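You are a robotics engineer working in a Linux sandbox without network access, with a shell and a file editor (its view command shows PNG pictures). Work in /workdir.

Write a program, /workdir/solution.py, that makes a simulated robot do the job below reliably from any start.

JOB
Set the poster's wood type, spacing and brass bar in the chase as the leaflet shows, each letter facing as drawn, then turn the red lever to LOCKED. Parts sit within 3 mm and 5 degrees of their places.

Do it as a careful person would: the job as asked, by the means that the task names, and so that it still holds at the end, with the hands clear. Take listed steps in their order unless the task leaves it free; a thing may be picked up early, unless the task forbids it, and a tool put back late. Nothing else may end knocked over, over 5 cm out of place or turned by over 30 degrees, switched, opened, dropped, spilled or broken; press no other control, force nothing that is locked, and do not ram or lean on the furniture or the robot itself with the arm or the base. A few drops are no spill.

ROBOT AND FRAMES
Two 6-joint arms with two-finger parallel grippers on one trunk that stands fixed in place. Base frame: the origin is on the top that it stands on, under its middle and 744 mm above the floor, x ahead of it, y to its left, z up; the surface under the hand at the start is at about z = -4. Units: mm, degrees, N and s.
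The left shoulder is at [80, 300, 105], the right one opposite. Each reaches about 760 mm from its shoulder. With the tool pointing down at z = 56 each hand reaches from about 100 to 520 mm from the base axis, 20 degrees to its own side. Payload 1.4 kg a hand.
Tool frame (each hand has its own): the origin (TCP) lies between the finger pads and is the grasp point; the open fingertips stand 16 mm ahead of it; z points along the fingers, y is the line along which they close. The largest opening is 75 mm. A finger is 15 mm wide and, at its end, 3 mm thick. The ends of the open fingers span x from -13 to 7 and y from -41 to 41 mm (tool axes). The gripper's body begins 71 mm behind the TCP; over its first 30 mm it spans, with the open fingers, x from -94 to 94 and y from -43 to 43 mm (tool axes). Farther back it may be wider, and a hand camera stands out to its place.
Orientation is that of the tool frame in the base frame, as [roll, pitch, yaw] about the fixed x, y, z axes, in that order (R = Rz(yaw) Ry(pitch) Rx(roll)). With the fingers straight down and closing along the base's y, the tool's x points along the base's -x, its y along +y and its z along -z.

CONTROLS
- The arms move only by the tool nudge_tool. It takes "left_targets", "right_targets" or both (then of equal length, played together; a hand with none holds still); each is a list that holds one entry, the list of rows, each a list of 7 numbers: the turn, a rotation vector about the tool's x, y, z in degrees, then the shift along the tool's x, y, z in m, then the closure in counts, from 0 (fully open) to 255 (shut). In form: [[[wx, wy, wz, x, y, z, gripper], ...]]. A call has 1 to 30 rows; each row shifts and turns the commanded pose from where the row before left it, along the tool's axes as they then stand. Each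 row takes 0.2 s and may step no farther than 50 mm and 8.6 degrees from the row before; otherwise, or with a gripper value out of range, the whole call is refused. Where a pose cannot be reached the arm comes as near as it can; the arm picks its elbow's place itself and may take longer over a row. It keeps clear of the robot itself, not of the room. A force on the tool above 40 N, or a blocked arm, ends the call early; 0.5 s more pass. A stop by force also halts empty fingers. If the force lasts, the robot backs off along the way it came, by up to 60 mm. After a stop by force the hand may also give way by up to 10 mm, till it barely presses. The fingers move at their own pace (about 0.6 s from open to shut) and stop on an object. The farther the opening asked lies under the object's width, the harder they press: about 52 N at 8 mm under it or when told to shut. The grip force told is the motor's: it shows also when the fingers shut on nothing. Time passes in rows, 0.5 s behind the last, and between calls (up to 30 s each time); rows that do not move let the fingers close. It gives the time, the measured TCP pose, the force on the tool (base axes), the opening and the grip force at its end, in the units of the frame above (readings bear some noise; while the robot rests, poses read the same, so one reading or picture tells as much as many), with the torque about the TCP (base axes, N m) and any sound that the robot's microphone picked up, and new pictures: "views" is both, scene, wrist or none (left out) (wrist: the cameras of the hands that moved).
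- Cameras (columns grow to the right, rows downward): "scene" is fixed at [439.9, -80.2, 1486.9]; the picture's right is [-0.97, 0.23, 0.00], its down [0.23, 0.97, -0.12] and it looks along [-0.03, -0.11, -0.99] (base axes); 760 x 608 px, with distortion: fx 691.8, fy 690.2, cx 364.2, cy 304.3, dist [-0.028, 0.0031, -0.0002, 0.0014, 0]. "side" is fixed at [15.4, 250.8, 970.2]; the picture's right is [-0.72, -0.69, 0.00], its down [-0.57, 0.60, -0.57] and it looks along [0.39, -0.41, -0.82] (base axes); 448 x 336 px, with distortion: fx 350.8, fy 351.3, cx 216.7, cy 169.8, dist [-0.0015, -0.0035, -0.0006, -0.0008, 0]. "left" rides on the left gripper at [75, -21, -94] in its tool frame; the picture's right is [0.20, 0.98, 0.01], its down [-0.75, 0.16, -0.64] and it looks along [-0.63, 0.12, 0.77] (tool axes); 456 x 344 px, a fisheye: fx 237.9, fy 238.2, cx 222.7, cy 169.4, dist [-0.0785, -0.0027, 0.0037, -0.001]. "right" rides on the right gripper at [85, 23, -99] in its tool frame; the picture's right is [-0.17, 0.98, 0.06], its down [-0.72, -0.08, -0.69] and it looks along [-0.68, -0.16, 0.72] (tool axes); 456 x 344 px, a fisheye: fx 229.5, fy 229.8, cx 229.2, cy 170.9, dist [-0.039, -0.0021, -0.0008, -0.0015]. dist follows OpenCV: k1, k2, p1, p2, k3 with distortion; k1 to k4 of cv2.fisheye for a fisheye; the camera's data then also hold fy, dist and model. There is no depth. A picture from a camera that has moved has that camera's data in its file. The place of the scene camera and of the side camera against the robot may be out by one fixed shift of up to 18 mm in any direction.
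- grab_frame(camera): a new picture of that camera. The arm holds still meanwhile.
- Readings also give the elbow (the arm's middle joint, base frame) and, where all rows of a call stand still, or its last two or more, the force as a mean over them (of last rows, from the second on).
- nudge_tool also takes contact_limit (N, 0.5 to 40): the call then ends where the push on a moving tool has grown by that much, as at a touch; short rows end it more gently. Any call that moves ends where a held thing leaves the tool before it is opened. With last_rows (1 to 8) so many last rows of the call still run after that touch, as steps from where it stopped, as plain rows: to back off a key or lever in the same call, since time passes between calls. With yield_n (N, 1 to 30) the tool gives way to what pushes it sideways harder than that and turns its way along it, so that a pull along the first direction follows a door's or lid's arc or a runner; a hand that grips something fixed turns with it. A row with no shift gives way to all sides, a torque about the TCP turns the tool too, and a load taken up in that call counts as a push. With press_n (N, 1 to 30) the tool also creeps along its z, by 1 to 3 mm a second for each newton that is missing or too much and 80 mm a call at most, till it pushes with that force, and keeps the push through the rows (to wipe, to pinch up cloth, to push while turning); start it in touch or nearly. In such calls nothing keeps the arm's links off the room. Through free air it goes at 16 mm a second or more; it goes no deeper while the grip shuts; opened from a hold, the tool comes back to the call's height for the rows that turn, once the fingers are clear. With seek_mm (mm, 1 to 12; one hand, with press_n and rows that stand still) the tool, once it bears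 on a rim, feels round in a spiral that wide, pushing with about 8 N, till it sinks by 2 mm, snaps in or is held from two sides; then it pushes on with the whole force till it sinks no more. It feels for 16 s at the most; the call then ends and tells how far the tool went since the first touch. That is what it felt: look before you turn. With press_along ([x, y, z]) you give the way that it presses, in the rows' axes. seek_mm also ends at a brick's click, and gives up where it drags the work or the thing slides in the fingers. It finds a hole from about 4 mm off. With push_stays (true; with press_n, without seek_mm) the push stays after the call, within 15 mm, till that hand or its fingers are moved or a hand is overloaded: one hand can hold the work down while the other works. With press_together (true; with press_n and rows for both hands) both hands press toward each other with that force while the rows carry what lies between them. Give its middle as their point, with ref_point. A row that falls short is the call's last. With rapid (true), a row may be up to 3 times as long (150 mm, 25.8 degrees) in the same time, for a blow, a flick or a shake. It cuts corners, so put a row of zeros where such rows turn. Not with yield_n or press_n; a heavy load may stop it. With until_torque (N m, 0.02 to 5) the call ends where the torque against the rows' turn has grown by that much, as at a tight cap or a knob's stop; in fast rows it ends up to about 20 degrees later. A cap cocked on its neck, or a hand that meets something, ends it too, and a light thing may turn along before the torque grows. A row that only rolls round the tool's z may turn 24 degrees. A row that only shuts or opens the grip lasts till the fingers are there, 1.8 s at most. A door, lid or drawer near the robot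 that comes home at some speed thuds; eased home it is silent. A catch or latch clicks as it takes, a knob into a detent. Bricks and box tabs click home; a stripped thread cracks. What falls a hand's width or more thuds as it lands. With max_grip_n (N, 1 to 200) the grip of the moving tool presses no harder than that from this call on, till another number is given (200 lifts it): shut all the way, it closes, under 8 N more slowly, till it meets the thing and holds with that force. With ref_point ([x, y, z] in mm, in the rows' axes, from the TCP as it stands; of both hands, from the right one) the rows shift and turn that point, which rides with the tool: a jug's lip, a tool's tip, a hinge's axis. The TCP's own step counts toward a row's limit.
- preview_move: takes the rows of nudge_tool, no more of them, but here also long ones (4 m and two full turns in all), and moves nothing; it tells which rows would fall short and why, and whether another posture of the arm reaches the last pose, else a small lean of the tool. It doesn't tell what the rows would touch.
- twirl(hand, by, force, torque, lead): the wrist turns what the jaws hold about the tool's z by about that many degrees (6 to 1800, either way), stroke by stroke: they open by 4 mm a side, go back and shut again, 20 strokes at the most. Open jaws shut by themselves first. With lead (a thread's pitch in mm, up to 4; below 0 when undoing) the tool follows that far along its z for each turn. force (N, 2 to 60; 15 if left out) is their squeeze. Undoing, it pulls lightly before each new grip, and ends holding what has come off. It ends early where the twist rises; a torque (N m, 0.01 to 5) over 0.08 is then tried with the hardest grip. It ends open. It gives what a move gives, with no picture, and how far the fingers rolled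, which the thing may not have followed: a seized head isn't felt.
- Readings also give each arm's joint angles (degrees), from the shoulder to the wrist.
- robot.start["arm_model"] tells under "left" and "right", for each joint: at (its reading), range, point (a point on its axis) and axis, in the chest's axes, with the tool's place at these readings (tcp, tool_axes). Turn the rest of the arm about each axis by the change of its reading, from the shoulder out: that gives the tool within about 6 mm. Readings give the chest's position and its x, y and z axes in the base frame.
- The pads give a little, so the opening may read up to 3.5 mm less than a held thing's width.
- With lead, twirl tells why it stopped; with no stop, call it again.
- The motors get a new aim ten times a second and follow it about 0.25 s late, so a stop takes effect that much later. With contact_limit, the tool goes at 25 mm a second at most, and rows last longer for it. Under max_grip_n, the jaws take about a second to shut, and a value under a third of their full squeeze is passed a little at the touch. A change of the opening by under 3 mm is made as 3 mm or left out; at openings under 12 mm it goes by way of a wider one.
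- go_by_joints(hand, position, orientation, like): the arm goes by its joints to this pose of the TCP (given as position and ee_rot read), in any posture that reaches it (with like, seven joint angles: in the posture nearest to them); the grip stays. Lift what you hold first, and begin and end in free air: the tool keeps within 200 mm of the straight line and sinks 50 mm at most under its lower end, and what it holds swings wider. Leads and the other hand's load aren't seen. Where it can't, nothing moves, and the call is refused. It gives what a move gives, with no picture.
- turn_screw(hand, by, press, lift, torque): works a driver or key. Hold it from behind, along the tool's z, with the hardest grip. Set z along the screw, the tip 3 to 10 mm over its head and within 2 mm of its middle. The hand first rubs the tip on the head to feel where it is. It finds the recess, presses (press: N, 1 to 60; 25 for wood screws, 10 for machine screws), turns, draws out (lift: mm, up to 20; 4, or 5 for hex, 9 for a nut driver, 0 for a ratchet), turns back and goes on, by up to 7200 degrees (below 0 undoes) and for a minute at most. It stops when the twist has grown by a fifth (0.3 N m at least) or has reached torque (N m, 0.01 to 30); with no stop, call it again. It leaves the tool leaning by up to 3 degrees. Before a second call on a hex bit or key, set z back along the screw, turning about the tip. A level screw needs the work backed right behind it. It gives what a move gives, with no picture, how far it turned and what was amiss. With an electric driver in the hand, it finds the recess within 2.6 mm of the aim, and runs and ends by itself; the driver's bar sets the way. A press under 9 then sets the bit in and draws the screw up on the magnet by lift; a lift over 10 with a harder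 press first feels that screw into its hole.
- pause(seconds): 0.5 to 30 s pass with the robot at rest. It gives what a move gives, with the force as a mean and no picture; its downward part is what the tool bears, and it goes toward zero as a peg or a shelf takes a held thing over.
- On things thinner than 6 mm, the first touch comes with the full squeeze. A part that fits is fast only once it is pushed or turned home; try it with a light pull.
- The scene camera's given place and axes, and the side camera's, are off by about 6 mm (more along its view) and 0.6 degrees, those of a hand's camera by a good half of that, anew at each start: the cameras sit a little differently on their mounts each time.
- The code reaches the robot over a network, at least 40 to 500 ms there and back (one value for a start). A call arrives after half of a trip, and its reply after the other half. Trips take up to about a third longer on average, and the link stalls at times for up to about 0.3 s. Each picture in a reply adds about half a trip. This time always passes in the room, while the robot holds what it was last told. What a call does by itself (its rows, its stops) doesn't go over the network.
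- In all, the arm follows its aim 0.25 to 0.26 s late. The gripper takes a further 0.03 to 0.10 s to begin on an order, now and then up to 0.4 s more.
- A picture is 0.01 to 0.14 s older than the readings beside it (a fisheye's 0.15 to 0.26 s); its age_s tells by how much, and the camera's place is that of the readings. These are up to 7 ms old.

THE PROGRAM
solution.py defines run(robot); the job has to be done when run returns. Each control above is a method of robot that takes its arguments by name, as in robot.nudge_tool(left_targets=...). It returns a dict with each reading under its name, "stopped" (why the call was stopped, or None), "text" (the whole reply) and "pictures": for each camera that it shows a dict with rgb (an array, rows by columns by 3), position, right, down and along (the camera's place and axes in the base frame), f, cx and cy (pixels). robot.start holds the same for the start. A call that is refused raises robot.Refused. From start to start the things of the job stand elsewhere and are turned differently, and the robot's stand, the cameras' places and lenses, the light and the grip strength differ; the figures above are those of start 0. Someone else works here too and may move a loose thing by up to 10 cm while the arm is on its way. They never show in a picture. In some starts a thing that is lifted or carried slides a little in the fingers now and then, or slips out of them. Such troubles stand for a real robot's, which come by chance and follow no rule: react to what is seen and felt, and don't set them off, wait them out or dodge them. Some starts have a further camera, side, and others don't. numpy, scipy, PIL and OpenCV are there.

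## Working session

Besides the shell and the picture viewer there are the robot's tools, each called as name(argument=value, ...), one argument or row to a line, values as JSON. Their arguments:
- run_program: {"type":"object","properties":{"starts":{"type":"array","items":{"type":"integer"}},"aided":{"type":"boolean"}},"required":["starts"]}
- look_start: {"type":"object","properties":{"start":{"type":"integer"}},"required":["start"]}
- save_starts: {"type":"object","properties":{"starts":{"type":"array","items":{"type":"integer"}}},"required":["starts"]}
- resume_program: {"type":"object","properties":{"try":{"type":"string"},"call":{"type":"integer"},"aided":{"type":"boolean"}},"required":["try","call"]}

Start 0 reads:
t: 0.0
left_position: [396.1, 295.7, 121.5]
left_ee_rot: [-179.6, -0.5, -179.9]
left_ft_force: [-0.5, -0.2, 0.1]
left_moment: [0.03, -0.03, 0.0]
left_gripper_width: 74.9
left_grip_force: 0.0
left_joint angles: [0.5, 24.8, 0.0, 75.2, 80.6, 89.6, 0.6]
left_elbow: [191.0, 298.9, 345.0]
right_position: [160.4, -540.4, 124.4]
right_ee_rot: [-179.7, -0.5, -180.0]
right_ft_force: [0.3, 0.6, 0.1]
right_moment: [0.02, 0.03, -0.01]
right_gripper_width: 74.9
right_grip_force: 0.2
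right_joint angles: [-58.7, 1.8, 0.0, 103.0, 75.2, 90.6, -58.6]
right_elbow: [75.0, -323.8, 368.8]
chest position: [0.1, 0.0, 104.9]
chest axes: [[1.0, 0.0, 0.0], [0.0, 1.0, 0.0], [0.0, 0.0, 1.0]]
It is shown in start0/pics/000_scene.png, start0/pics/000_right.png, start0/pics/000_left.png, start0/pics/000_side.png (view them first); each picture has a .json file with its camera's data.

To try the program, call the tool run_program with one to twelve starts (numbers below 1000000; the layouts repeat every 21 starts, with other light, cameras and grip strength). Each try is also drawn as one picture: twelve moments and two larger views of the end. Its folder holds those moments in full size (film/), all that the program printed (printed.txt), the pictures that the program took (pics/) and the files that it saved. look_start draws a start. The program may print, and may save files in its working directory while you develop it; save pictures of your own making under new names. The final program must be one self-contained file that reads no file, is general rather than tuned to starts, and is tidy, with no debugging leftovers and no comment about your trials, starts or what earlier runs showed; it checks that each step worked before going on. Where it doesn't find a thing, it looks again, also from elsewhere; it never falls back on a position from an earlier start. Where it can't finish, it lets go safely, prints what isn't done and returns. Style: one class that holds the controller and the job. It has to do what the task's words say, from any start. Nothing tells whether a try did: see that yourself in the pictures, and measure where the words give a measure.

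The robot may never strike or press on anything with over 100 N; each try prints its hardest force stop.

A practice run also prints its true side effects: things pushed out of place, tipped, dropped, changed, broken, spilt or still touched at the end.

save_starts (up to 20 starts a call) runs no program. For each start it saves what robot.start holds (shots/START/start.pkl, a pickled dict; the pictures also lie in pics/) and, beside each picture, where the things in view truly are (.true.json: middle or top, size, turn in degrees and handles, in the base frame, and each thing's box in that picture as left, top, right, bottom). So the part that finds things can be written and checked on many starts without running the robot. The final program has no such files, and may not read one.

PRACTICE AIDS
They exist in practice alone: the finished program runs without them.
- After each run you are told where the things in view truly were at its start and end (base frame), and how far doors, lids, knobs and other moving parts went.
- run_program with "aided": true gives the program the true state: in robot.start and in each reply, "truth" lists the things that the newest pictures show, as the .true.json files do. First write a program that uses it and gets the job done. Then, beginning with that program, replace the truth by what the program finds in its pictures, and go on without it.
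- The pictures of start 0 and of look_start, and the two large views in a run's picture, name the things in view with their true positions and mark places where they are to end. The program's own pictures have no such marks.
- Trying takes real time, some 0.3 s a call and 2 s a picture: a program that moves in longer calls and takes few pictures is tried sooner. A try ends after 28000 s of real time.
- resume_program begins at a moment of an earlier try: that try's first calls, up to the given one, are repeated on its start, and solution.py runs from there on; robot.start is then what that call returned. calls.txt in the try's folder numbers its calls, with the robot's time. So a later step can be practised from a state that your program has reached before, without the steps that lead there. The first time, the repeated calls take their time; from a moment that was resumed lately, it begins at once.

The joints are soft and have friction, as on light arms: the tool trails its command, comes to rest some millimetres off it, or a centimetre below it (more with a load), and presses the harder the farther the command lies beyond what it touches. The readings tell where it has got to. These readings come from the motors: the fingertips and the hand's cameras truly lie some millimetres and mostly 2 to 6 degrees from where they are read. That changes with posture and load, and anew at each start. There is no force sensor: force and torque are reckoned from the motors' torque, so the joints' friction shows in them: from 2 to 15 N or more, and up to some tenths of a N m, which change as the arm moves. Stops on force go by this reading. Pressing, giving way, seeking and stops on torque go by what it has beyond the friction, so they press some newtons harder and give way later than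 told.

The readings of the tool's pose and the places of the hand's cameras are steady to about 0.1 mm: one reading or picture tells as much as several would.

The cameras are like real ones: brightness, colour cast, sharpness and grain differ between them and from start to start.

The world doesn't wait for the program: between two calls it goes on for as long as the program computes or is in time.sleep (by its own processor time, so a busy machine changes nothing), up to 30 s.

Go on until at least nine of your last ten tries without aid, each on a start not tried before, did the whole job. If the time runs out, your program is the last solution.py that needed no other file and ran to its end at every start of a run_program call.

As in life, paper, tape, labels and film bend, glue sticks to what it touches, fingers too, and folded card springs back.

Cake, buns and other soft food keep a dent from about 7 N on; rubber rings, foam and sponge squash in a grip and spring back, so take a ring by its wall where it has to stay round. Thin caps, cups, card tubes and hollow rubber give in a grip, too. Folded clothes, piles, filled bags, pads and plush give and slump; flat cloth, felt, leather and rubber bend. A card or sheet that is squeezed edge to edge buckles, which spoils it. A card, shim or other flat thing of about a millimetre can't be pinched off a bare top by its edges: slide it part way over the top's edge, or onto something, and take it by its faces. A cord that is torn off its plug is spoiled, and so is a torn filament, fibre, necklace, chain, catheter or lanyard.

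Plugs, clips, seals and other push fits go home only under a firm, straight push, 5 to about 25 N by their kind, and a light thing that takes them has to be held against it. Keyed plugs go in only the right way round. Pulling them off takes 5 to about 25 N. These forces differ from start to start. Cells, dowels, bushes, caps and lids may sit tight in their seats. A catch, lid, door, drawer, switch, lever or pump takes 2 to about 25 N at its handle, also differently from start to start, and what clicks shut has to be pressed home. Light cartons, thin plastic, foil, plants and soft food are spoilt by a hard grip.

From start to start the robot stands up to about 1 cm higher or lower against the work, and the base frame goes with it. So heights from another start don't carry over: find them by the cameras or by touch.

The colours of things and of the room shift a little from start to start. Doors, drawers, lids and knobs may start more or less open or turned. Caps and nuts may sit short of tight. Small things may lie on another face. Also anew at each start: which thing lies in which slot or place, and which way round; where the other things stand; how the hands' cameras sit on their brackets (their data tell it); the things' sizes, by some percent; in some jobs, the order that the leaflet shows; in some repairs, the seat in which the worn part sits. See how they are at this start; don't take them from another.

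```bash
cd /workdir; ls -laR . | head -50; cat start0/pics/*.json; nproc; free -g; python3 -c "import cv2, scipy, numpy; print(cv2.__version__, scipy.__version__, numpy.__version__)"; pip list 2>/dev/null
```

```text
.:
total 16
drwxr-xr-x  4 agent agent 4096 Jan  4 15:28 .
drwxr-xr-x 22 root  root  4096 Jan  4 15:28 ..
drwxr-xr-x  2 agent agent 4096 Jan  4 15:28 pics
drwxr-xr-x  3 agent agent 4096 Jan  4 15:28 start0

./pics:
total 8
drwxr-xr-x 2 agent agent 4096 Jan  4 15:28 .
drwxr-xr-x 4 agent agent 4096 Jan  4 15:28 ..

./start0:
total 12
drwxr-xr-x 3 agent agent 4096 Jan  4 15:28 .
drwxr-xr-x 4 agent agent 4096 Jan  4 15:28 ..
drwxr-xr-x 2 agent agent 4096 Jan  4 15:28 pics

./start0/pics:
total 1500
drwxr-xr-x 2 agent agent   4096 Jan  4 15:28 .
drwxr-xr-x 3 agent agent   4096 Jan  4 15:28 ..
-rw-r--r-- 1 agent agent    270 Jan  1  1970 000_left.json
-rw-r--r-- 1 agent agent 244692 Jan  1  1970 000_left.png
-rw-r--r-- 1 agent agent    274 Jan  1  1970 000_right.json
-rw-r--r-- 1 agent agent 264419 Jan  1  1970 000_right.png
-rw-r--r-- 1 agent agent    273 Jan  1  1970 000_scene.json
-rw-r--r-- 1 agent agent 718469 Jan  1  1970 000_scene.png
-rw-r--r-- 1 agent agent    275 Jan  1  1970 000_side.json
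-rw-r--r-- 1 agent agent 274766 Jan  1  1970 000_side.png
{"position": [322.3, 275.3, 217.5], "right": [-0.2, 0.9796, -0.0195], "down": [0.7566, 0.1671, 0.6322], "along": [0.6226, 0.1117, -0.7745], "f": 237.9, "cx": 222.7, "cy": 169.4, "fy": 238.2, "dist": [-0.0785, -0.0027, 0.0037, -0.001], "model": "fisheye", "age_s": 0.248}{"position": [75.6, -516.2, 223.0], "right": [0.1665, 0.9838, -0.0656], "down": [0.7244, -0.0769, 0.6851], "along": [0.669, -0.1616, -0.7255], "f": 229.5, "cx": 229.2, "cy": 170.9, "fy": 229.8, "dist": [-0.039, -0.0021, -0.0008, -0.0015], "model": "fisheye", "age_s": 0.223}{"position": [439.9, -80.2, 1486.9], "right": [-0.9723, 0.2336, 0.0], "down": [0.232, 0.9657, -0.1167], "along": [-0.0273, -0.1134, -0.9932], "f": 691.8, "cx": 364.2, "cy": 304.3, "fy": 690.2, "dist": [-0.028, 0.0031, -0.0002, 0.0014, 0], "model": "radial", "age_s": 0.084}{"position": [15.4, 250.8, 970.2], "right": [-0.7217, -0.6922, 0.0], "down": [-0.5711, 0.5954, -0.5652], "along": [0.3912, -0.4079, -0.825], "f": 350.8, "cx": 216.7, "cy": 169.8, "fy": 351.3, "dist": [-0.0015, -0.0035, -0.0006, -0.0008, 0], "model": "radial", "age_s": 0.068}2
               total        used        free      shared  buff/cache   available
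Mem:               3           0           3           0           0           3
Swap:              0           0           0
4.12.0 1.16.1 2.3.5
```

View /workdir/start0/pics/000_scene.png

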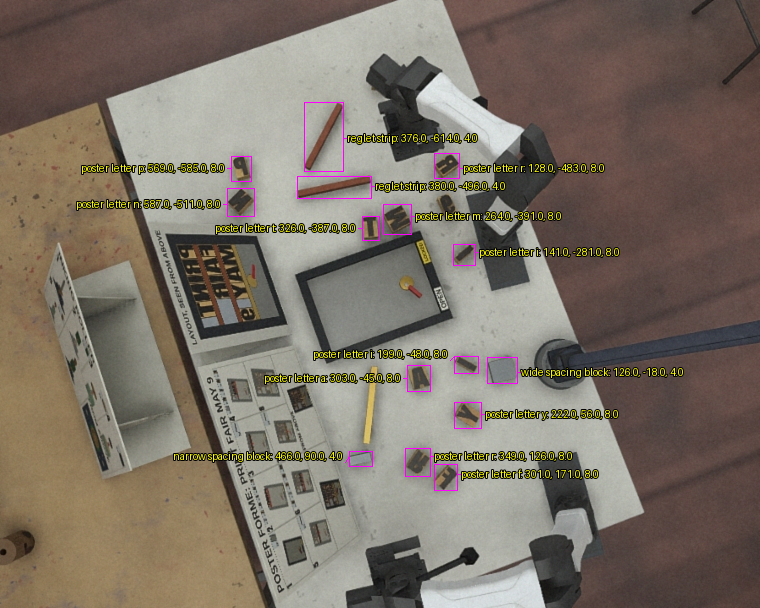

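View /workdir/start0/pics/000_right.png

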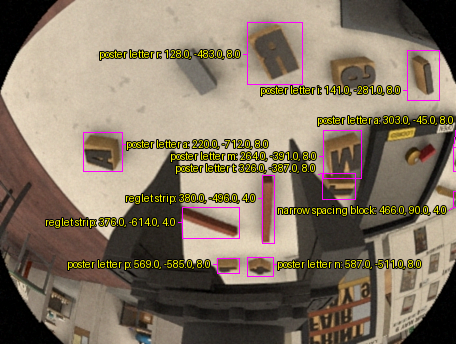

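View /workdir/start0/pics/000_left.png

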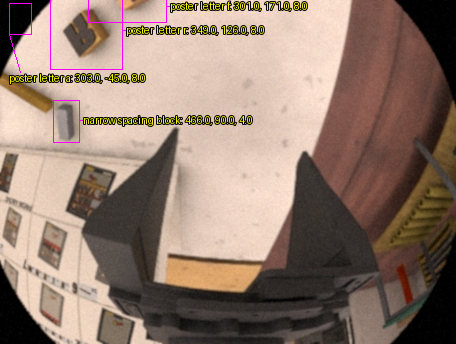

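View /workdir/start0/pics/000_side.png

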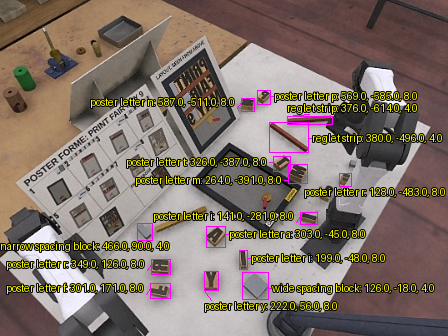

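save_starts(
  starts=[0,1,2,3,4,5,6,7,8,9,10],
)

```text
shots/0: start.pkl, pics/000_scene.true.json, pics/000_right.true.json, pics/000_left.true.json, pics/000_side.true.json
shots/1: start.pkl, pics/000_scene.true.json, pics/000_right.true.json, pics/000_left.true.json, pics/000_side.true.json
shots/2: start.pkl, pics/000_scene.true.json, pics/000_right.true.json, pics/000_left.true.json, pics/000_side.true.json
shots/3: start.pkl, pics/000_scene.true.json, pics/000_right.true.json, pics/000_left.true.json, pics/000_side.true.json
shots/4: start.pkl, pics/000_scene.true.json, pics/000_right.true.json, pics/000_left.true.json, pics/000_side.true.json
shots/5: start.pkl, pics/000_scene.true.json, pics/000_right.true.json, pics/000_left.true.json, pics/000_side.true.json
shots/6: start.pkl, pics/000_scene.true.json, pics/000_right.true.json, pics/000_left.true.json, pics/000_side.true.json
shots/7: start.pkl, pics/000_scene.true.json, pics/000_right.true.json, pics/000_left.true.json, pics/000_side.true.json
shots/8: start.pkl, pics/000_scene.true.json, pics/000_right.true.json, pics/000_left.true.json, pics/000_side.true.json
shots/9: start.pkl, pics/000_scene.true.json, pics/000_right.true.json, pics/000_left.true.json, pics/000_side.true.json
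shots/10: start.pkl, pics/000_scene.true.json, pics/000_right.true.json, pics/000_left.true.json, pics/000_side.true.json
```

```bash
cd /workdir; ls shots/0 shots/0/pics; python3 -c "
import json,pickle
for c in ['scene','right']:
    d=json.load(open(f'shots/0/pics/000_{c}.true.json'))
    print(type(d))
    if isinstance(d,dict):
        for k,v in d.items():
            if isinstance(v,list):
                print(k)
                for x in v: print('  ',x)
            else: print(k,v)
    else:
        for x in d: print(x)
s=pickle.load(open('shots/0/start.pkl','rb'))
for k,v in s.items():
    if k!='pictures': print(k,v)
for k,v in s['pictures'].items(): print(k,{a:(b if a!='rgb' else b.shape) for a,b in v.items()})
"
```

```text
shots/0:
pics
start.pkl

shots/0/pics:
000_left.json
000_left.png
000_left.true.json
000_right.json
000_right.png
000_right.true.json
000_scene.json
000_scene.png
000_scene.true.json
000_side.json
000_side.png
000_side.true.json
<class 'dict'>
time_s 0.0
things
   {'name': 'poster letter p', 'centre': [569.0, -585.0, 8.0], 'size': [29.0, 46.0, 25.0], 'yaw': -178.0, 'tilt': 0, 'foot_top_z': [-4.0, 21.0], 'box': [231, 156, 251, 181]}
   {'name': 'poster letter r', 'centre': [349.0, 126.0, 8.0], 'size': [32.0, 46.0, 25.0], 'yaw': -49.0, 'tilt': 0, 'foot_top_z': [-4.0, 21.0], 'box': [405, 448, 430, 476]}
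   {'name': 'poster letter i', 'centre': [199.0, -48.0, 8.0], 'size': [16.0, 46.0, 25.0], 'yaw': 46.0, 'tilt': 0, 'foot_top_z': [-4.0, 21.0], 'box': [454, 356, 478, 373]}
   {'name': 'poster letter n', 'centre': [587.0, -511.0, 8.0], 'size': [36.0, 46.0, 25.0], 'yaw': -57.0, 'tilt': 0, 'foot_top_z': [-4.0, 21.0], 'box': [227, 188, 254, 216]}
   {'name': 'poster letter t', 'centre': [326.0, -387.0, 8.0], 'size': [31.0, 46.0, 25.0], 'yaw': 172.0, 'tilt': 0, 'foot_top_z': [-4.0, 21.0], 'box': [362, 216, 379, 240]}
   {'name': 'narrow spacing block', 'centre': [466.0, 90.0, 4.0], 'size': [19.0, 46.0, 16.0], 'yaw': 88.0, 'tilt': 0, 'foot_top_z': [-4.0, 12.0], 'box': [349, 451, 372, 466]}
   {'name': 'reglet strip', 'centre': [376.0, -614.0, 4.0], 'size': [163.0, 14.0, 16.0], 'yaw': -130.0, 'tilt': 0, 'foot_top_z': [-4.0, 12.0], 'box': [304, 102, 343, 171]}
   {'name': 'poster letter f', 'centre': [301.0, 171.0, 8.0], 'size': [26.0, 46.0, 25.0], 'yaw': 124.0, 'tilt': 0, 'foot_top_z': [-4.0, 21.0], 'box': [434, 464, 457, 490]}
   {'name': 'poster letter a', 'centre': [303.0, -45.0, 8.0], 'size': [37.0, 46.0, 25.0], 'yaw': -178.0, 'tilt': 0, 'foot_top_z': [-4.0, 21.0], 'box': [407, 365, 430, 391]}
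   {'name': 'poster letter i', 'centre': [141.0, -281.0, 8.0], 'size': [16.0, 46.0, 25.0], 'yaw': -63.0, 'tilt': 0, 'foot_top_z': [-4.0, 21.0], 'box': [453, 244, 475, 265]}
   {'name': 'poster letter r', 'centre': [128.0, -483.0, 8.0], 'size': [32.0, 46.0, 25.0], 'yaw': 111.0, 'tilt': 0, 'foot_top_z': [-4.0, 21.0], 'box': [434, 153, 459, 178]}
   {'name': 'wide spacing block', 'centre': [126.0, -18.0, 4.0], 'size': [51.0, 46.0, 16.0], 'yaw': 0.0, 'tilt': 0, 'foot_top_z': [-4.0, 12.0], 'box': [487, 357, 517, 383]}
   {'name': 'reglet strip', 'centre': [380.0, -496.0, 4.0], 'size': [163.0, 14.0, 16.0], 'yaw': 178.0, 'tilt': 0, 'foot_top_z': [-4.0, 12.0], 'box': [297, 176, 371, 198]}
   {'name': 'poster letter m', 'centre': [264.0, -391.0, 8.0], 'size': [45.0, 46.0, 25.0], 'yaw': -76.0, 'tilt': 0, 'foot_top_z': [-4.0, 21.0], 'box': [383, 204, 411, 234]}
   {'name': 'poster letter a', 'centre': [220.0, -712.0, 8.0], 'size': [37.0, 46.0, 25.0], 'yaw': 159.0, 'tilt': 0, 'foot_top_z': [-4.0, 21.0]}
   {'name': 'poster letter y', 'centre': [222.0, 56.0, 8.0], 'size': [34.0, 46.0, 25.0], 'yaw': -136.0, 'tilt': 0, 'foot_top_z': [-4.0, 21.0], 'box': [454, 402, 481, 428]}
<class 'dict'>
time_s 0.0
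things
   {'name': 'poster letter p', 'centre': [569.0, -585.0, 8.0], 'size': [29.0, 46.0, 25.0], 'yaw': -178.0, 'tilt': 0, 'foot_top_z': [-4.0, 21.0], 'box': [217, 258, 239, 273]}
   {'name': 'poster letter r', 'centre': [349.0, 126.0, 8.0], 'size': [32.0, 46.0, 25.0], 'yaw': -49.0, 'tilt': 0, 'foot_top_z': [-4.0, 21.0]}
   {'name': 'poster letter i', 'centre': [199.0, -48.0, 8.0], 'size': [16.0, 46.0, 25.0], 'yaw': 46.0, 'tilt': 0, 'foot_top_z': [-4.0, 21.0]}
   {'name': 'poster letter n', 'centre': [587.0, -511.0, 8.0], 'size': [36.0, 46.0, 25.0], 'yaw': -57.0, 'tilt': 0, 'foot_top_z': [-4.0, 21.0], 'box': [247, 257, 273, 276]}
   {'name': 'poster letter t', 'centre': [326.0, -387.0, 8.0], 'size': [31.0, 46.0, 25.0], 'yaw': 172.0, 'tilt': 0, 'foot_top_z': [-4.0, 21.0], 'box': [322, 173, 355, 199]}
   {'name': 'narrow spacing block', 'centre': [466.0, 90.0, 4.0], 'size': [19.0, 46.0, 16.0], 'yaw': 88.0, 'tilt': 0, 'foot_top_z': [-4.0, 12.0], 'box': [453, 191, 465, 207]}
   {'name': 'reglet strip', 'centre': [376.0, -614.0, 4.0], 'size': [163.0, 14.0, 16.0], 'yaw': -130.0, 'tilt': 0, 'foot_top_z': [-4.0, 12.0], 'box': [182, 207, 239, 238]}
   {'name': 'poster letter f', 'centre': [301.0, 171.0, 8.0], 'size': [26.0, 46.0, 25.0], 'yaw': 124.0, 'tilt': 0, 'foot_top_z': [-4.0, 21.0]}
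   {'name': 'poster letter a', 'centre': [303.0, -45.0, 8.0], 'size': [37.0, 46.0, 25.0], 'yaw': -178.0, 'tilt': 0, 'foot_top_z': [-4.0, 21.0], 'box': [453, 147, 473, 171]}
   {'name': 'poster letter i', 'centre': [141.0, -281.0, 8.0], 'size': [16.0, 46.0, 25.0], 'yaw': -63.0, 'tilt': 0, 'foot_top_z': [-4.0, 21.0], 'box': [407, 50, 439, 100]}
   {'name': 'poster letter r', 'centre': [128.0, -483.0, 8.0], 'size': [32.0, 46.0, 25.0], 'yaw': 111.0, 'tilt': 0, 'foot_top_z': [-4.0, 21.0], 'box': [247, 22, 302, 84]}
   {'name': 'wide spacing block', 'centre': [126.0, -18.0, 4.0], 'size': [51.0, 46.0, 16.0], 'yaw': 0.0, 'tilt': 0, 'foot_top_z': [-4.0, 12.0]}
   {'name': 'reglet strip', 'centre': [380.0, -496.0, 4.0], 'size': [163.0, 14.0, 16.0], 'yaw': 178.0, 'tilt': 0, 'foot_top_z': [-4.0, 12.0], 'box': [262, 175, 274, 243]}
   {'name': 'poster letter m', 'centre': [264.0, -391.0, 8.0], 'size': [45.0, 46.0, 25.0], 'yaw': -76.0, 'tilt': 0, 'foot_top_z': [-4.0, 21.0], 'box': [323, 130, 361, 178]}
   {'name': 'poster letter a', 'centre': [220.0, -712.0, 8.0], 'size': [37.0, 46.0, 25.0], 'yaw': 159.0, 'tilt': 0, 'foot_top_z': [-4.0, 21.0], 'box': [83, 132, 122, 171]}
   {'name': 'poster letter y', 'centre': [222.0, 56.0, 8.0], 'size': [34.0, 46.0, 25.0], 'yaw': -136.0, 'tilt': 0, 'foot_top_z': [-4.0, 21.0]}
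stopped None
text t: 0.0
left_position: [396.1, 295.7, 121.5]
left_ee_rot: [-179.6, -0.5, -179.9]
left_ft_force: [-0.5, -0.2, 0.1]
left_moment: [0.03, -0.03, 0.0]
left_gripper_width: 74.9
left_grip_force: 0.0
left_joint angles: [0.5, 24.8, 0.0, 75.2, 80.6, 89.6, 0.6]
left_elbow: [191.0, 298.9, 345.0]
right_position: [160.4, -540.4, 124.4]
right_ee_rot: [-179.7, -0.5, -180.0]
right_ft_force: [0.3, 0.6, 0.1]
right_moment: [0.02, 0.03, -0.01]
right_gripper_width: 74.9
right_grip_force: 0.2
right_joint angles: [-58.7, 1.8, 0.0, 103.0, 75.2, 90.6, -58.6]
right_elbow: [75.0, -323.8, 368.8]
chest position: [0.1, 0.0, 104.9]
chest axes: [[1.0, 0.0, 0.0], [0.0, 1.0, 0.0], [0.0, 0.0, 1.0]]
t 0.0
left_position [396.1, 295.7, 121.5]
left_ee_rot [-179.6, -0.5, -179.9]
left_ft_force [-0.5, -0.2, 0.1]
left_moment [0.03, -0.03, 0.0]
left_gripper_width 74.9
left_grip_force 0.0
left_joint angles [0.5, 24.8, 0.0, 75.2, 80.6, 89.6, 0.6]
left_elbow [191.0, 298.9, 345.0]
right_position [160.4, -540.4, 124.4]
right_ee_rot [-179.7, -0.5, -180.0]
right_ft_force [0.3, 0.6, 0.1]
right_moment [0.02, 0.03, -0.01]
right_gripper_width 74.9
right_grip_force 0.2
right_joint angles [-58.7, 1.8, 0.0, 103.0, 75.2, 90.6, -58.6]
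right_elbow [75.0, -323.8, 368.8]
chest position [0.1, 0.0, 104.9]
chest axes [[1.0, 0.0, 0.0], [0.0, 1.0, 0.0], [0.0, 0.0, 1.0]]
arm_model {'left': {'at': [0.48, 24.8, 0.0, 75.18, 80.57, 89.56, 0.55], 'range': [[-148.0, 173.0], [-88.0, 118.0], [0.0, 0.0], [2.0, 175.0], [-88.0, 88.0], [2.0, 178.0], [-118.0, 118.0]], 'point': [[60.0, 300.0, -40.9], [80.0, 299.8, 0.0], [80.0, 299.8, 0.0], [190.7, 298.9, 239.7], [442.4, 296.8, 256.3], [481.2, 296.5, 182.0], [441.4, 296.5, 147.0]], 'axis': [[0.0, 0.0, -1.0], [0.0084, 1.0, 0.0], [0.0, 0.0, 0.0], [0.0084, 1.0, 0.0], [0.0084, 1.0, 0.0], [0.9999, -0.0084, -0.0095], [0.0096, 0.0075, 0.9999]], 'slides': [False, False, False, False, False, False, False], 'tcp': [396.1, 295.5, 16.5], 'tool_axes': [[-1.0, -0.0013, 0.0096], [-0.0014, 1.0, -0.0075], [-0.0096, -0.0075, -0.9999]]}, 'right': {'at': [-58.65, 1.77, 0.0, 103.01, 75.21, 90.6, -58.65], 'range': [[-148.0, 173.0], [-88.0, 118.0], [0.0, 0.0], [2.0, 175.0], [-88.0, 88.0], [2.0, 178.0], [-118.0, 118.0]], 'point': [[60.0, -300.0, -40.9], [70.4, -317.1, 0.0], [70.4, -317.1, 0.0], [74.7, -324.0, 263.9], [205.9, -539.4, 259.4], [226.4, -573.2, 185.4], [205.5, -539.6, 150.1]], 'axis': [[0.0, 0.0, 1.0], [0.854, 0.5202, 0.0], [0.0, 0.0, 0.0], [0.854, 0.5202, 0.0], [0.854, 0.5202, 0.0], [-0.5202, 0.854, -0.0003], [-0.0088, -0.0057, -0.9999]], 'slides': [False, False, False, False, False, False, False], 'tcp': [160.4, -540.4, 19.5], 'tool_axes': [[-1.0, 0.0001, 0.0088], [0.0, 1.0, -0.0057], [-0.0088, -0.0057, -0.9999]]}}
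scene {'position': array([ 439.9,  -80.2, 1486.9]), 'right': array([-0.9723,  0.2336,  0.    ]), 'down': array([ 0.232 ,  0.9657, -0.1167]), 'along': array([-0.0273, -0.1134, -0.9932]), 'f': 691.8, 'cx': 364.2, 'cy': 304.3, 'fy': 690.2, 'dist': array([-0.028 ,  0.0031, -0.0002,  0.0014,  0.    ]), 'model': 'radial', 'age_s': 0.084, 'rgb': (608, 760, 3)}
right {'position': array([  75.6, -516.2,  223. ]), 'right': array([ 0.1665,  0.9838, -0.0656]), 'down': array([ 0.7244, -0.0769,  0.6851]), 'along': array([ 0.669 , -0.1616, -0.7255]), 'f': 229.5, 'cx': 229.2, 'cy': 170.9, 'fy': 229.8, 'dist': array([-0.039 , -0.0021, -0.0008, -0.0015]), 'model': 'fisheye', 'age_s': 0.223, 'rgb': (344, 456, 3)}
left {'position': array([322.3, 275.3, 217.5]), 'right': array([-0.2   ,  0.9796, -0.0195]), 'down': array([0.7566, 0.1671, 0.6322]), 'along': array([ 0.6226,  0.1117, -0.7745]), 'f': 237.9, 'cx': 222.7, 'cy': 169.4, 'fy': 238.2, 'dist': array([-0.0785, -0.0027,  0.0037, -0.001 ]), 'model': 'fisheye', 'age_s': 0.248, 'rgb': (344, 456, 3)}
side {'position': array([ 15.4, 250.8, 970.2]), 'right': array([-0.7217, -0.6922,  0.    ]), 'down': array([-0.5711,  0.5954, -0.5652]), 'along': array([ 0.3912, -0.4079, -0.825 ]), 'f': 350.8, 'cx': 216.7, 'cy': 169.8, 'fy': 351.3, 'dist': array([-0.0015, -0.0035, -0.0006, -0.0008,  0.    ]), 'model': 'radial', 'age_s': 0.068, 'rgb': (336, 448, 3)}
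```

View /workdir/shots/0/pics/000_scene.png

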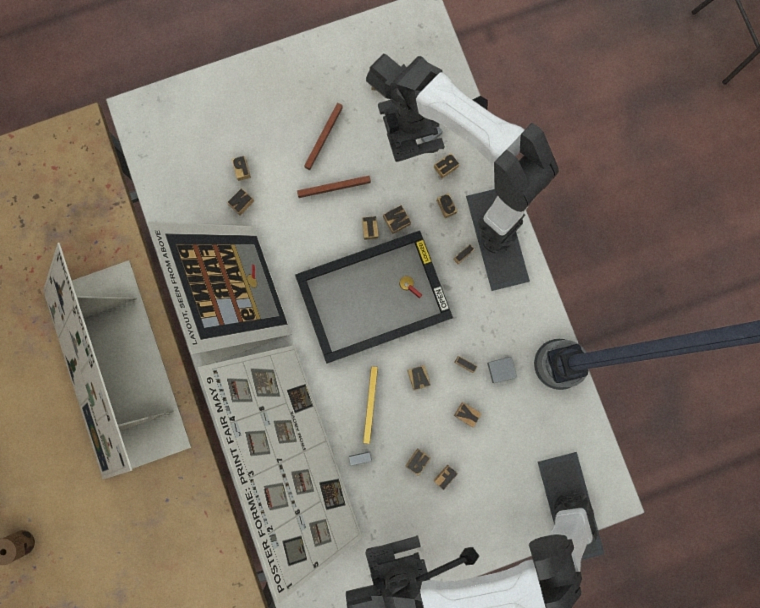

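```bash
cd /workdir; mkdir -p v; python3 -c "
from PIL import Image
import json
im=Image.open('shots/0/pics/000_scene.png')
im.crop((140,200,480,608)).resize((340*3,408*3),Image.LANCZOS).rotate(-90,expand=True).save('v/a.png')
W=Image.new('RGB',(760*2,608*2))
for i,s in enumerate([1,2,3,4]):
    W.paste(Image.open(f'shots/{s}/pics/000_scene.png'),((i%2)*760,(i//2)*608))
W.save('v/b.png')
import pickle
for s in range(11):
    d=pickle.load(open(f'shots/{s}/start.pkl','rb'))
    print(s,d['left_position'],d['right_position'],{k:(v['rgb'].shape,v['position'].tolist(),v['f']) for k,v in d['pictures'].items()})
    t=json.load(open(f'shots/{s}/pics/000_scene.true.json'))['things']
    print('   ',[(x['name'].replace('poster letter ',''),x.get('size')) for x in t])
"
```

```text
0 [396.1, 295.7, 121.5] [160.4, -540.4, 124.4] {'scene': ((608, 760, 3), [439.9, -80.2, 1486.9], 691.8), 'right': ((344, 456, 3), [75.6, -516.2, 223.0], 229.5), 'left': ((344, 456, 3), [322.3, 275.3, 217.5], 237.9), 'side': ((336, 448, 3), [15.4, 250.8, 970.2], 350.8)}
    [('p', [29.0, 46.0, 25.0]), ('r', [32.0, 46.0, 25.0]), ('i', [16.0, 46.0, 25.0]), ('n', [36.0, 46.0, 25.0]), ('t', [31.0, 46.0, 25.0]), ('narrow spacing block', [19.0, 46.0, 16.0]), ('reglet strip', [163.0, 14.0, 16.0]), ('f', [26.0, 46.0, 25.0]), ('a', [37.0, 46.0, 25.0]), ('i', [16.0, 46.0, 25.0]), ('r', [32.0, 46.0, 25.0]), ('wide spacing block', [51.0, 46.0, 16.0]), ('reglet strip', [163.0, 14.0, 16.0]), ('m', [45.0, 46.0, 25.0]), ('a', [37.0, 46.0, 25.0]), ('y', [34.0, 46.0, 25.0])]
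1 [397.1, 295.3, 126.1] [391.8, -295.4, 125.6] {'scene': ((608, 760, 3), [370.8, -356.4, 1108.3], 549.8), 'right': ((344, 456, 3), [314.1, -276.6, 221.1], 229.7), 'left': ((344, 456, 3), [316.6, 276.8, 224.6], 223.7), 'side': ((336, 448, 3), [-967.4, 1342.7, 1219.6], 444.7)}
    [('p', [27.0, 42.0, 23.0]), ('r', [30.0, 42.0, 23.0]), ('i', [15.0, 42.0, 23.0]), ('n', [32.0, 42.0, 23.0]), ('t', [28.0, 42.0, 23.0]), ('narrow spacing block', [17.0, 42.0, 15.0]), ('reglet strip', [149.0, 13.0, 15.0]), ('f', [24.0, 42.0, 23.0]), ('a', [34.0, 42.0, 23.0]), ('i', [15.0, 42.0, 23.0]), ('r', [30.0, 42.0, 23.0]), ('wide spacing block', [47.0, 42.0, 15.0]), ('reglet strip', [149.0, 13.0, 15.0]), ('m', [41.0, 42.0, 23.0]), ('a', [34.0, 42.0, 23.0]), ('y', [31.0, 42.0, 23.0])]
2 [396.8, 295.0, 127.3] [392.0, -295.3, 126.0] {'scene': ((608, 760, 3), [309.1, 284.6, 1478.3], 660.5), 'right': ((344, 456, 3), [313.5, -274.7, 226.0], 222.4), 'left': ((344, 456, 3), [315.2, 284.8, 224.2], 239.4), 'side': ((336, 448, 3), [-398.1, 1099.7, 810.4], 458.2)}
    [('p', [26.0, 41.0, 23.0]), ('r', [29.0, 41.0, 23.0]), ('i', [15.0, 41.0, 23.0]), ('n', [32.0, 41.0, 23.0]), ('t', [28.0, 41.0, 23.0]), ('narrow spacing block', [17.0, 41.0, 15.0]), ('reglet strip', [147.0, 12.0, 15.0]), ('f', [23.0, 41.0, 23.0]), ('a', [33.0, 41.0, 23.0]), ('i', [15.0, 41.0, 23.0]), ('r', [29.0, 41.0, 23.0]), ('wide spacing block', [46.0, 41.0, 15.0]), ('reglet strip', [147.0, 12.0, 15.0]), ('m', [41.0, 41.0, 23.0]), ('a', [33.0, 41.0, 23.0]), ('y', [31.0, 41.0, 23.0])]
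3 [395.1, 295.2, 121.2] [397.0, -295.1, 124.0] {'scene': ((608, 760, 3), [682.6, -274.9, 1095.6], 548.8), 'right': ((344, 456, 3), [317.9, -275.2, 221.0], 227.6), 'left': ((344, 456, 3), [313.3, 276.6, 219.2], 233.4), 'side': ((336, 448, 3), [-10.3, -1186.4, 353.3], 462.7)}
    [('p', [29.0, 45.0, 25.0]), ('r', [32.0, 45.0, 25.0]), ('i', [16.0, 45.0, 25.0]), ('n', [35.0, 45.0, 25.0]), ('t', [30.0, 45.0, 25.0]), ('narrow spacing block', [19.0, 45.0, 16.0]), ('reglet strip', [160.0, 13.0, 16.0]), ('f', [25.0, 45.0, 25.0]), ('a', [37.0, 45.0, 25.0]), ('i', [16.0, 45.0, 25.0]), ('r', [32.0, 45.0, 25.0]), ('wide spacing block', [50.0, 45.0, 16.0]), ('reglet strip', [160.0, 13.0, 16.0]), ('m', [45.0, 45.0, 25.0]), ('a', [37.0, 45.0, 25.0]), ('y', [33.0, 45.0, 25.0])]
4 [396.8, 295.2, 127.0] [69.9, -571.9, 122.1] {'scene': ((608, 760, 3), [413.0, -3.9, 1469.7], 725.6), 'right': ((344, 456, 3), [-13.2, -555.5, 220.0], 225.7), 'left': ((344, 456, 3), [312.5, 282.4, 226.0], 223.5), 'side': ((336, 448, 3), [-1243.0, 1404.8, 561.6], 449.1)}
    [('p', [25.0, 39.0, 22.0]), ('r', [28.0, 39.0, 22.0]), ('i', [14.0, 39.0, 22.0]), ('n', [31.0, 39.0, 22.0]), ('t', [27.0, 39.0, 22.0]), ('narrow spacing block', [16.0, 39.0, 14.0]), ('reglet strip', [141.0, 12.0, 14.0]), ('f', [22.0, 39.0, 22.0]), ('a', [32.0, 39.0, 22.0]), ('i', [14.0, 39.0, 22.0]), ('r', [28.0, 39.0, 22.0]), ('wide spacing block', [44.0, 39.0, 14.0]), ('reglet strip', [141.0, 12.0, 14.0]), ('m', [39.0, 39.0, 22.0]), ('a', [32.0, 39.0, 22.0]), ('y', [29.0, 39.0, 22.0])]
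5 [396.6, 295.0, 120.6] [397.3, -295.5, 124.0] {'scene': ((608, 760, 3), [159.3, 99.3, 1530.9], 650.1), 'right': ((344, 456, 3), [319.5, -278.5, 222.4], 230.6), 'left': ((344, 456, 3), [315.8, 276.5, 215.4], 219.3), 'side': ((336, 448, 3), [-1395.9, 1446.1, 734.0], 467.4)}
    [('p', [26.0, 41.0, 23.0]), ('r', [29.0, 41.0, 23.0]), ('i', [15.0, 41.0, 23.0]), ('n', [32.0, 41.0, 23.0]), ('t', [28.0, 41.0, 23.0]), ('narrow spacing block', [17.0, 41.0, 15.0]), ('reglet strip', [147.0, 12.0, 15.0]), ('f', [23.0, 41.0, 23.0]), ('a', [34.0, 41.0, 23.0]), ('i', [15.0, 41.0, 23.0]), ('r', [29.0, 41.0, 23.0]), ('wide spacing block', [46.0, 41.0, 15.0]), ('reglet strip', [147.0, 12.0, 15.0]), ('m', [41.0, 41.0, 23.0]), ('a', [34.0, 41.0, 23.0]), ('y', [31.0, 41.0, 23.0])]
6 [396.0, 294.9, 125.3] [393.5, -295.8, 128.7] {'scene': ((608, 760, 3), [-241.0, -457.9, 1401.6], 677.8), 'right': ((344, 456, 3), [316.3, -277.9, 227.6], 240.2), 'left': ((344, 456, 3), [315.2, 274.9, 224.4], 226.8), 'side': ((336, 448, 3), [-869.5, -1571.3, 1551.6], 472.0)}
    [('p', [29.0, 46.0, 25.0]), ('r', [32.0, 46.0, 25.0]), ('i', [16.0, 46.0, 25.0]), ('n', [36.0, 46.0, 25.0]), ('t', [31.0, 46.0, 25.0]), ('narrow spacing block', [19.0, 46.0, 16.0]), ('reglet strip', [163.0, 14.0, 16.0]), ('f', [26.0, 46.0, 25.0]), ('a', [37.0, 46.0, 25.0]), ('i', [16.0, 46.0, 25.0]), ('r', [32.0, 46.0, 25.0]), ('wide spacing block', [51.0, 46.0, 16.0]), ('reglet strip', [163.0, 14.0, 16.0]), ('m', [45.0, 46.0, 25.0]), ('a', [37.0, 46.0, 25.0]), ('y', [34.0, 46.0, 25.0])]
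7 [397.2, 295.7, 124.3] [161.6, -542.5, 125.1] {'scene': ((608, 760, 3), [213.2, 144.7, 1114.1], 503.5), 'right': ((344, 456, 3), [77.9, -518.2, 222.2], 243.6), 'left': ((344, 456, 3), [319.8, 277.4, 223.4], 239.5), 'side': ((336, 448, 3), [-16.5, -442.9, 1113.7], 278.7)}
    [('p', [28.0, 43.0, 24.0]), ('r', [31.0, 43.0, 24.0]), ('i', [15.0, 43.0, 24.0]), ('n', [34.0, 43.0, 24.0]), ('t', [29.0, 43.0, 24.0]), ('narrow spacing block', [18.0, 43.0, 15.0]), ('reglet strip', [155.0, 13.0, 15.0]), ('f', [25.0, 43.0, 24.0]), ('a', [35.0, 43.0, 24.0]), ('i', [15.0, 43.0, 24.0]), ('r', [31.0, 43.0, 24.0]), ('wide spacing block', [49.0, 43.0, 15.0]), ('reglet strip', [155.0, 13.0, 15.0]), ('m', [43.0, 43.0, 24.0]), ('a', [35.0, 43.0, 24.0]), ('y', [32.0, 43.0, 24.0])]
8 [396.1, 295.0, 114.6] [398.3, -295.4, 122.9] {'scene': ((608, 760, 3), [338.2, -212.7, 1128.7], 621.8), 'right': ((344, 456, 3), [323.7, -282.0, 215.6], 230.8), 'left': ((344, 456, 3), [314.9, 279.7, 209.9], 244.8), 'side': ((336, 448, 3), [-17.1, 1045.3, 370.3], 381.4)}
    [('p', [25.0, 40.0, 22.0]), ('r', [28.0, 40.0, 22.0]), ('i', [14.0, 40.0, 22.0]), ('n', [31.0, 40.0, 22.0]), ('t', [27.0, 40.0, 22.0]), ('narrow spacing block', [16.0, 40.0, 14.0]), ('reglet strip', [142.0, 12.0, 14.0]), ('f', [23.0, 40.0, 22.0]), ('a', [32.0, 40.0, 22.0]), ('i', [14.0, 40.0, 22.0]), ('r', [28.0, 40.0, 22.0]), ('wide spacing block', [45.0, 40.0, 14.0]), ('reglet strip', [142.0, 12.0, 14.0]), ('m', [39.0, 40.0, 22.0]), ('a', [32.0, 40.0, 22.0]), ('y', [30.0, 40.0, 22.0])]
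9 [394.1, 295.9, 124.5] [160.6, -541.7, 124.4] {'scene': ((608, 760, 3), [17.9, -325.4, 1113.2], 627.6), 'right': ((344, 456, 3), [82.1, -522.1, 222.1], 238.5), 'left': ((344, 456, 3), [306.8, 284.9, 224.3], 231.6), 'side': ((336, 448, 3), [547.4, -902.3, 841.0], 318.7)}
    [('p', [28.0, 44.0, 24.0]), ('r', [31.0, 44.0, 24.0]), ('i', [15.0, 44.0, 24.0]), ('n', [34.0, 44.0, 24.0]), ('t', [29.0, 44.0, 24.0]), ('narrow spacing block', [18.0, 44.0, 15.0]), ('reglet strip', [156.0, 13.0, 15.0]), ('f', [25.0, 44.0, 24.0]), ('a', [36.0, 44.0, 24.0]), ('i', [15.0, 44.0, 24.0]), ('r', [31.0, 44.0, 24.0]), ('wide spacing block', [49.0, 44.0, 15.0]), ('reglet strip', [156.0, 13.0, 15.0]), ('m', [43.0, 44.0, 24.0]), ('a', [36.0, 44.0, 24.0]), ('y', [32.0, 44.0, 24.0])]
10 [396.6, 295.7, 120.5] [396.5, -295.7, 123.9] {'scene': ((608, 760, 3), [500.5, 326.8, 1483.2], 673.0), 'right': ((344, 456, 3), [322.1, -278.6, 218.1], 221.1), 'left': ((344, 456, 3), [314.6, 279.1, 215.3], 221.6), 'side': ((336, 448, 3), [-763.1, -673.9, 1391.0], 458.2)}
    [('p', [27.0, 43.0, 24.0]), ('r', [30.0, 43.0, 24.0]), ('i', [15.0, 43.0, 24.0]), ('n', [33.0, 43.0, 24.0]), ('t', [29.0, 43.0, 24.0]), ('narrow spacing block', [18.0, 43.0, 15.0]), ('reglet strip', [153.0, 13.0, 15.0]), ('f', [24.0, 43.0, 24.0]), ('a', [35.0, 43.0, 24.0]), ('i', [15.0, 43.0, 24.0]), ('r', [30.0, 43.0, 24.0]), ('wide spacing block', [48.0, 43.0, 15.0]), ('reglet strip', [153.0, 13.0, 15.0]), ('m', [43.0, 43.0, 24.0]), ('a', [35.0, 43.0, 24.0]), ('y', [32.0, 43.0, 24.0])]
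```

View /workdir/v/a.png

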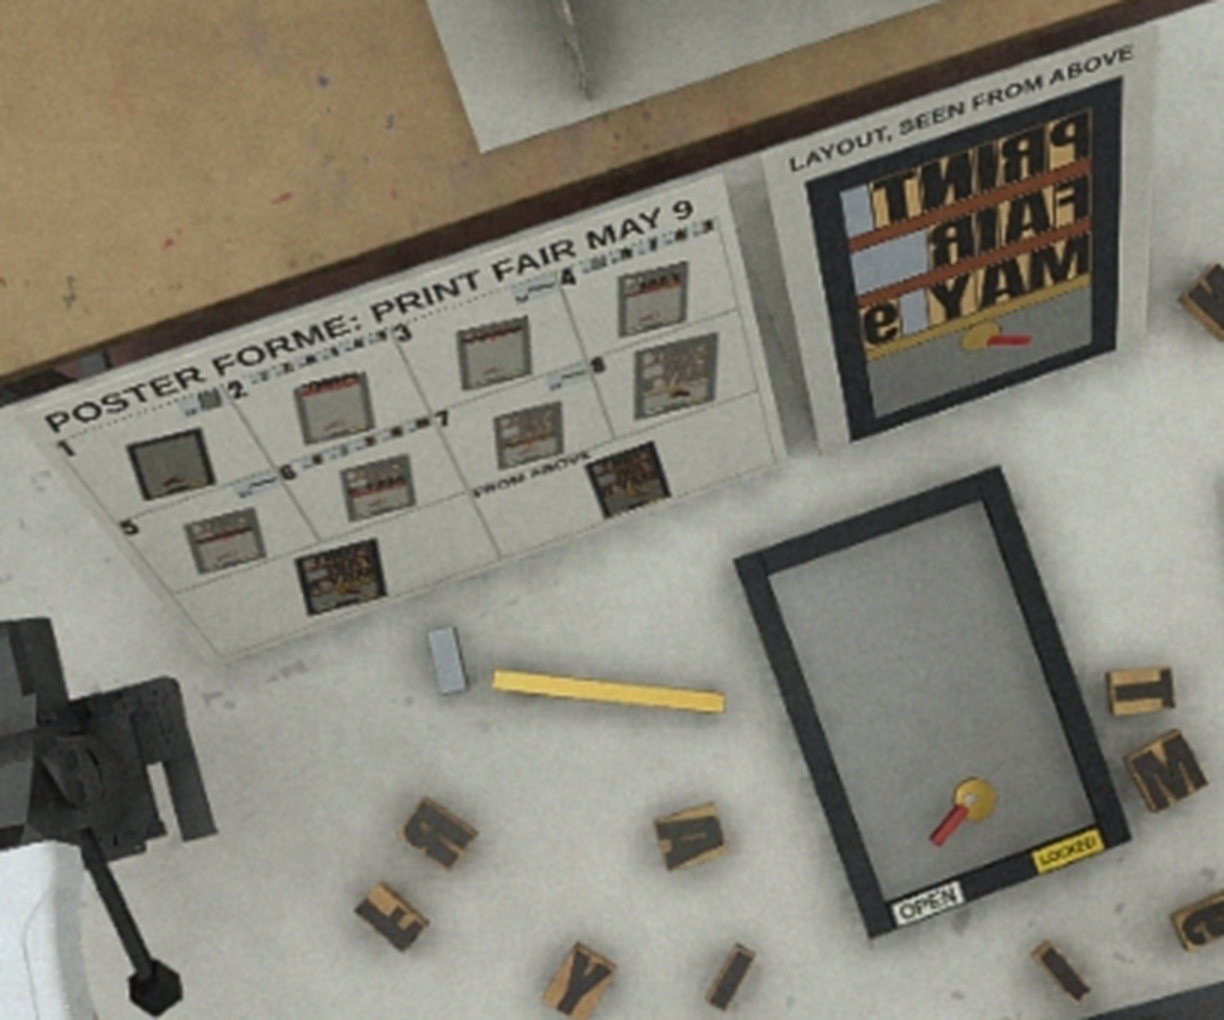

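View /workdir/v/b.png

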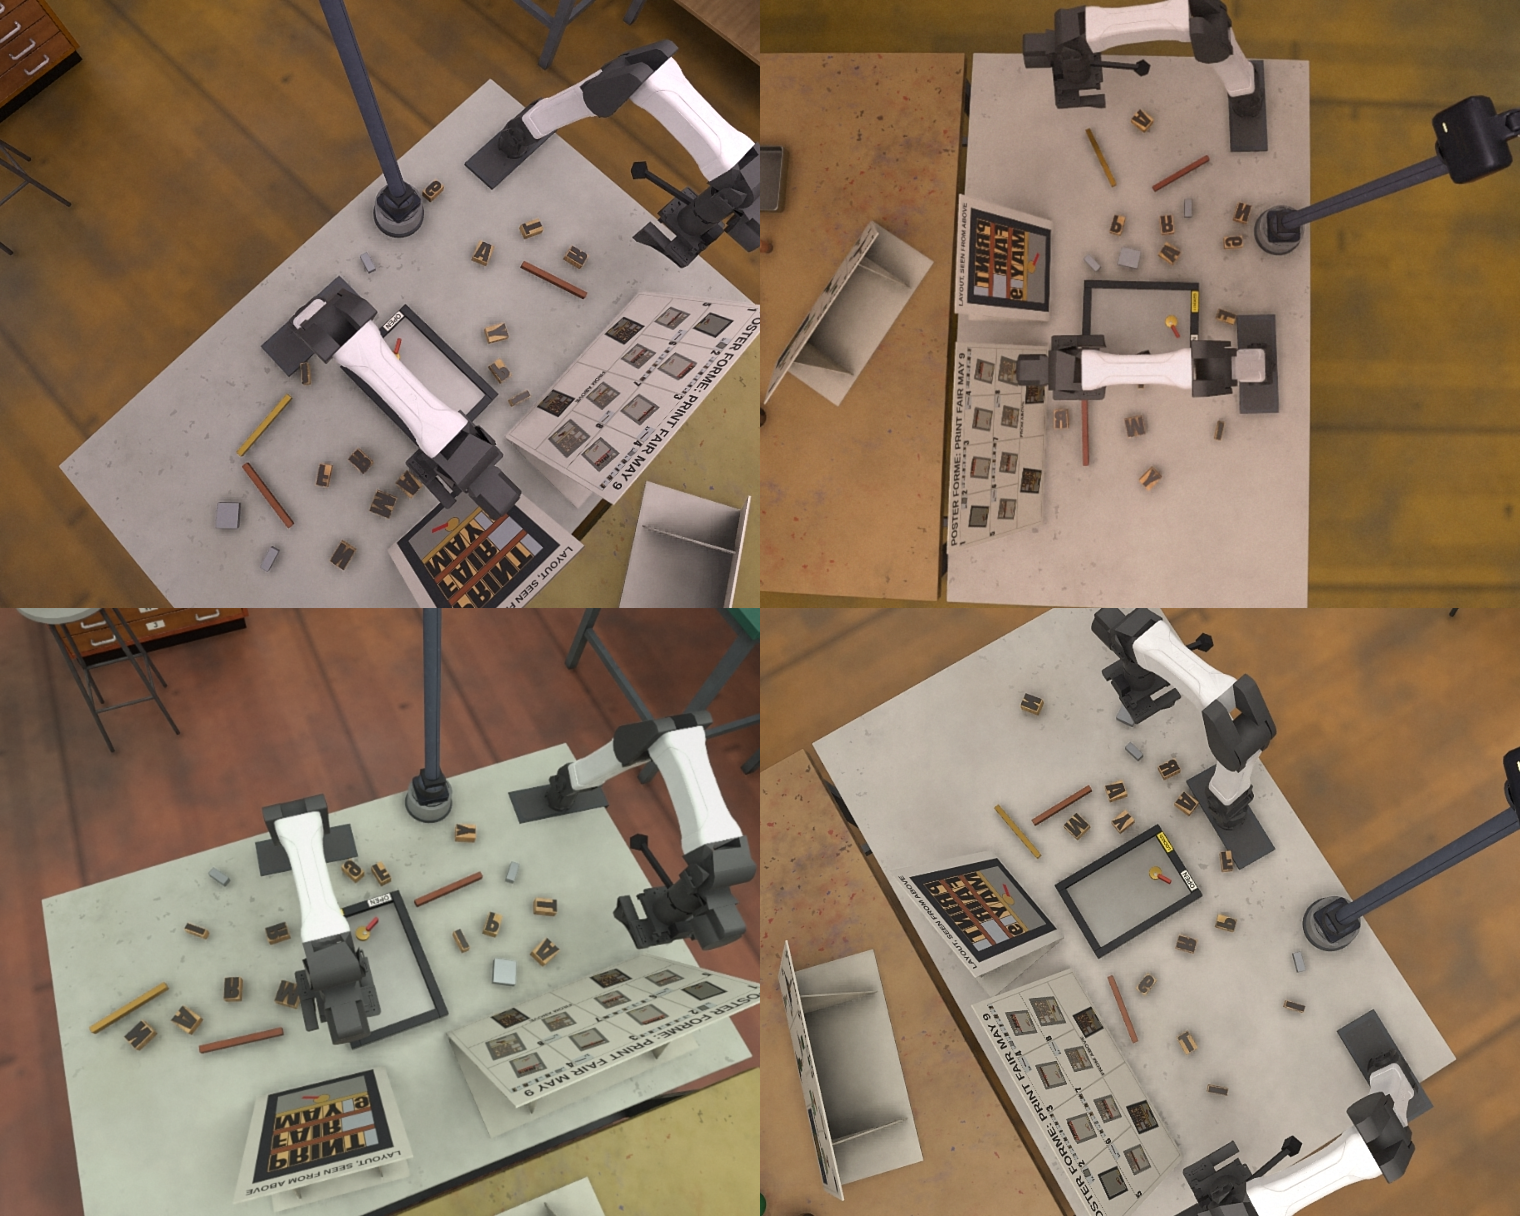

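```bash
cd /workdir; python3 -c "
from PIL import Image
W=Image.new('RGB',(760*3,608*2))
for i,s in enumerate([5,6,7,8,9,10]):
    W.paste(Image.open(f'shots/{s}/pics/000_scene.png'),((i%3)*760,(i//3)*608))
W.save('v/b.png')
"
```

```text
(no output)
```

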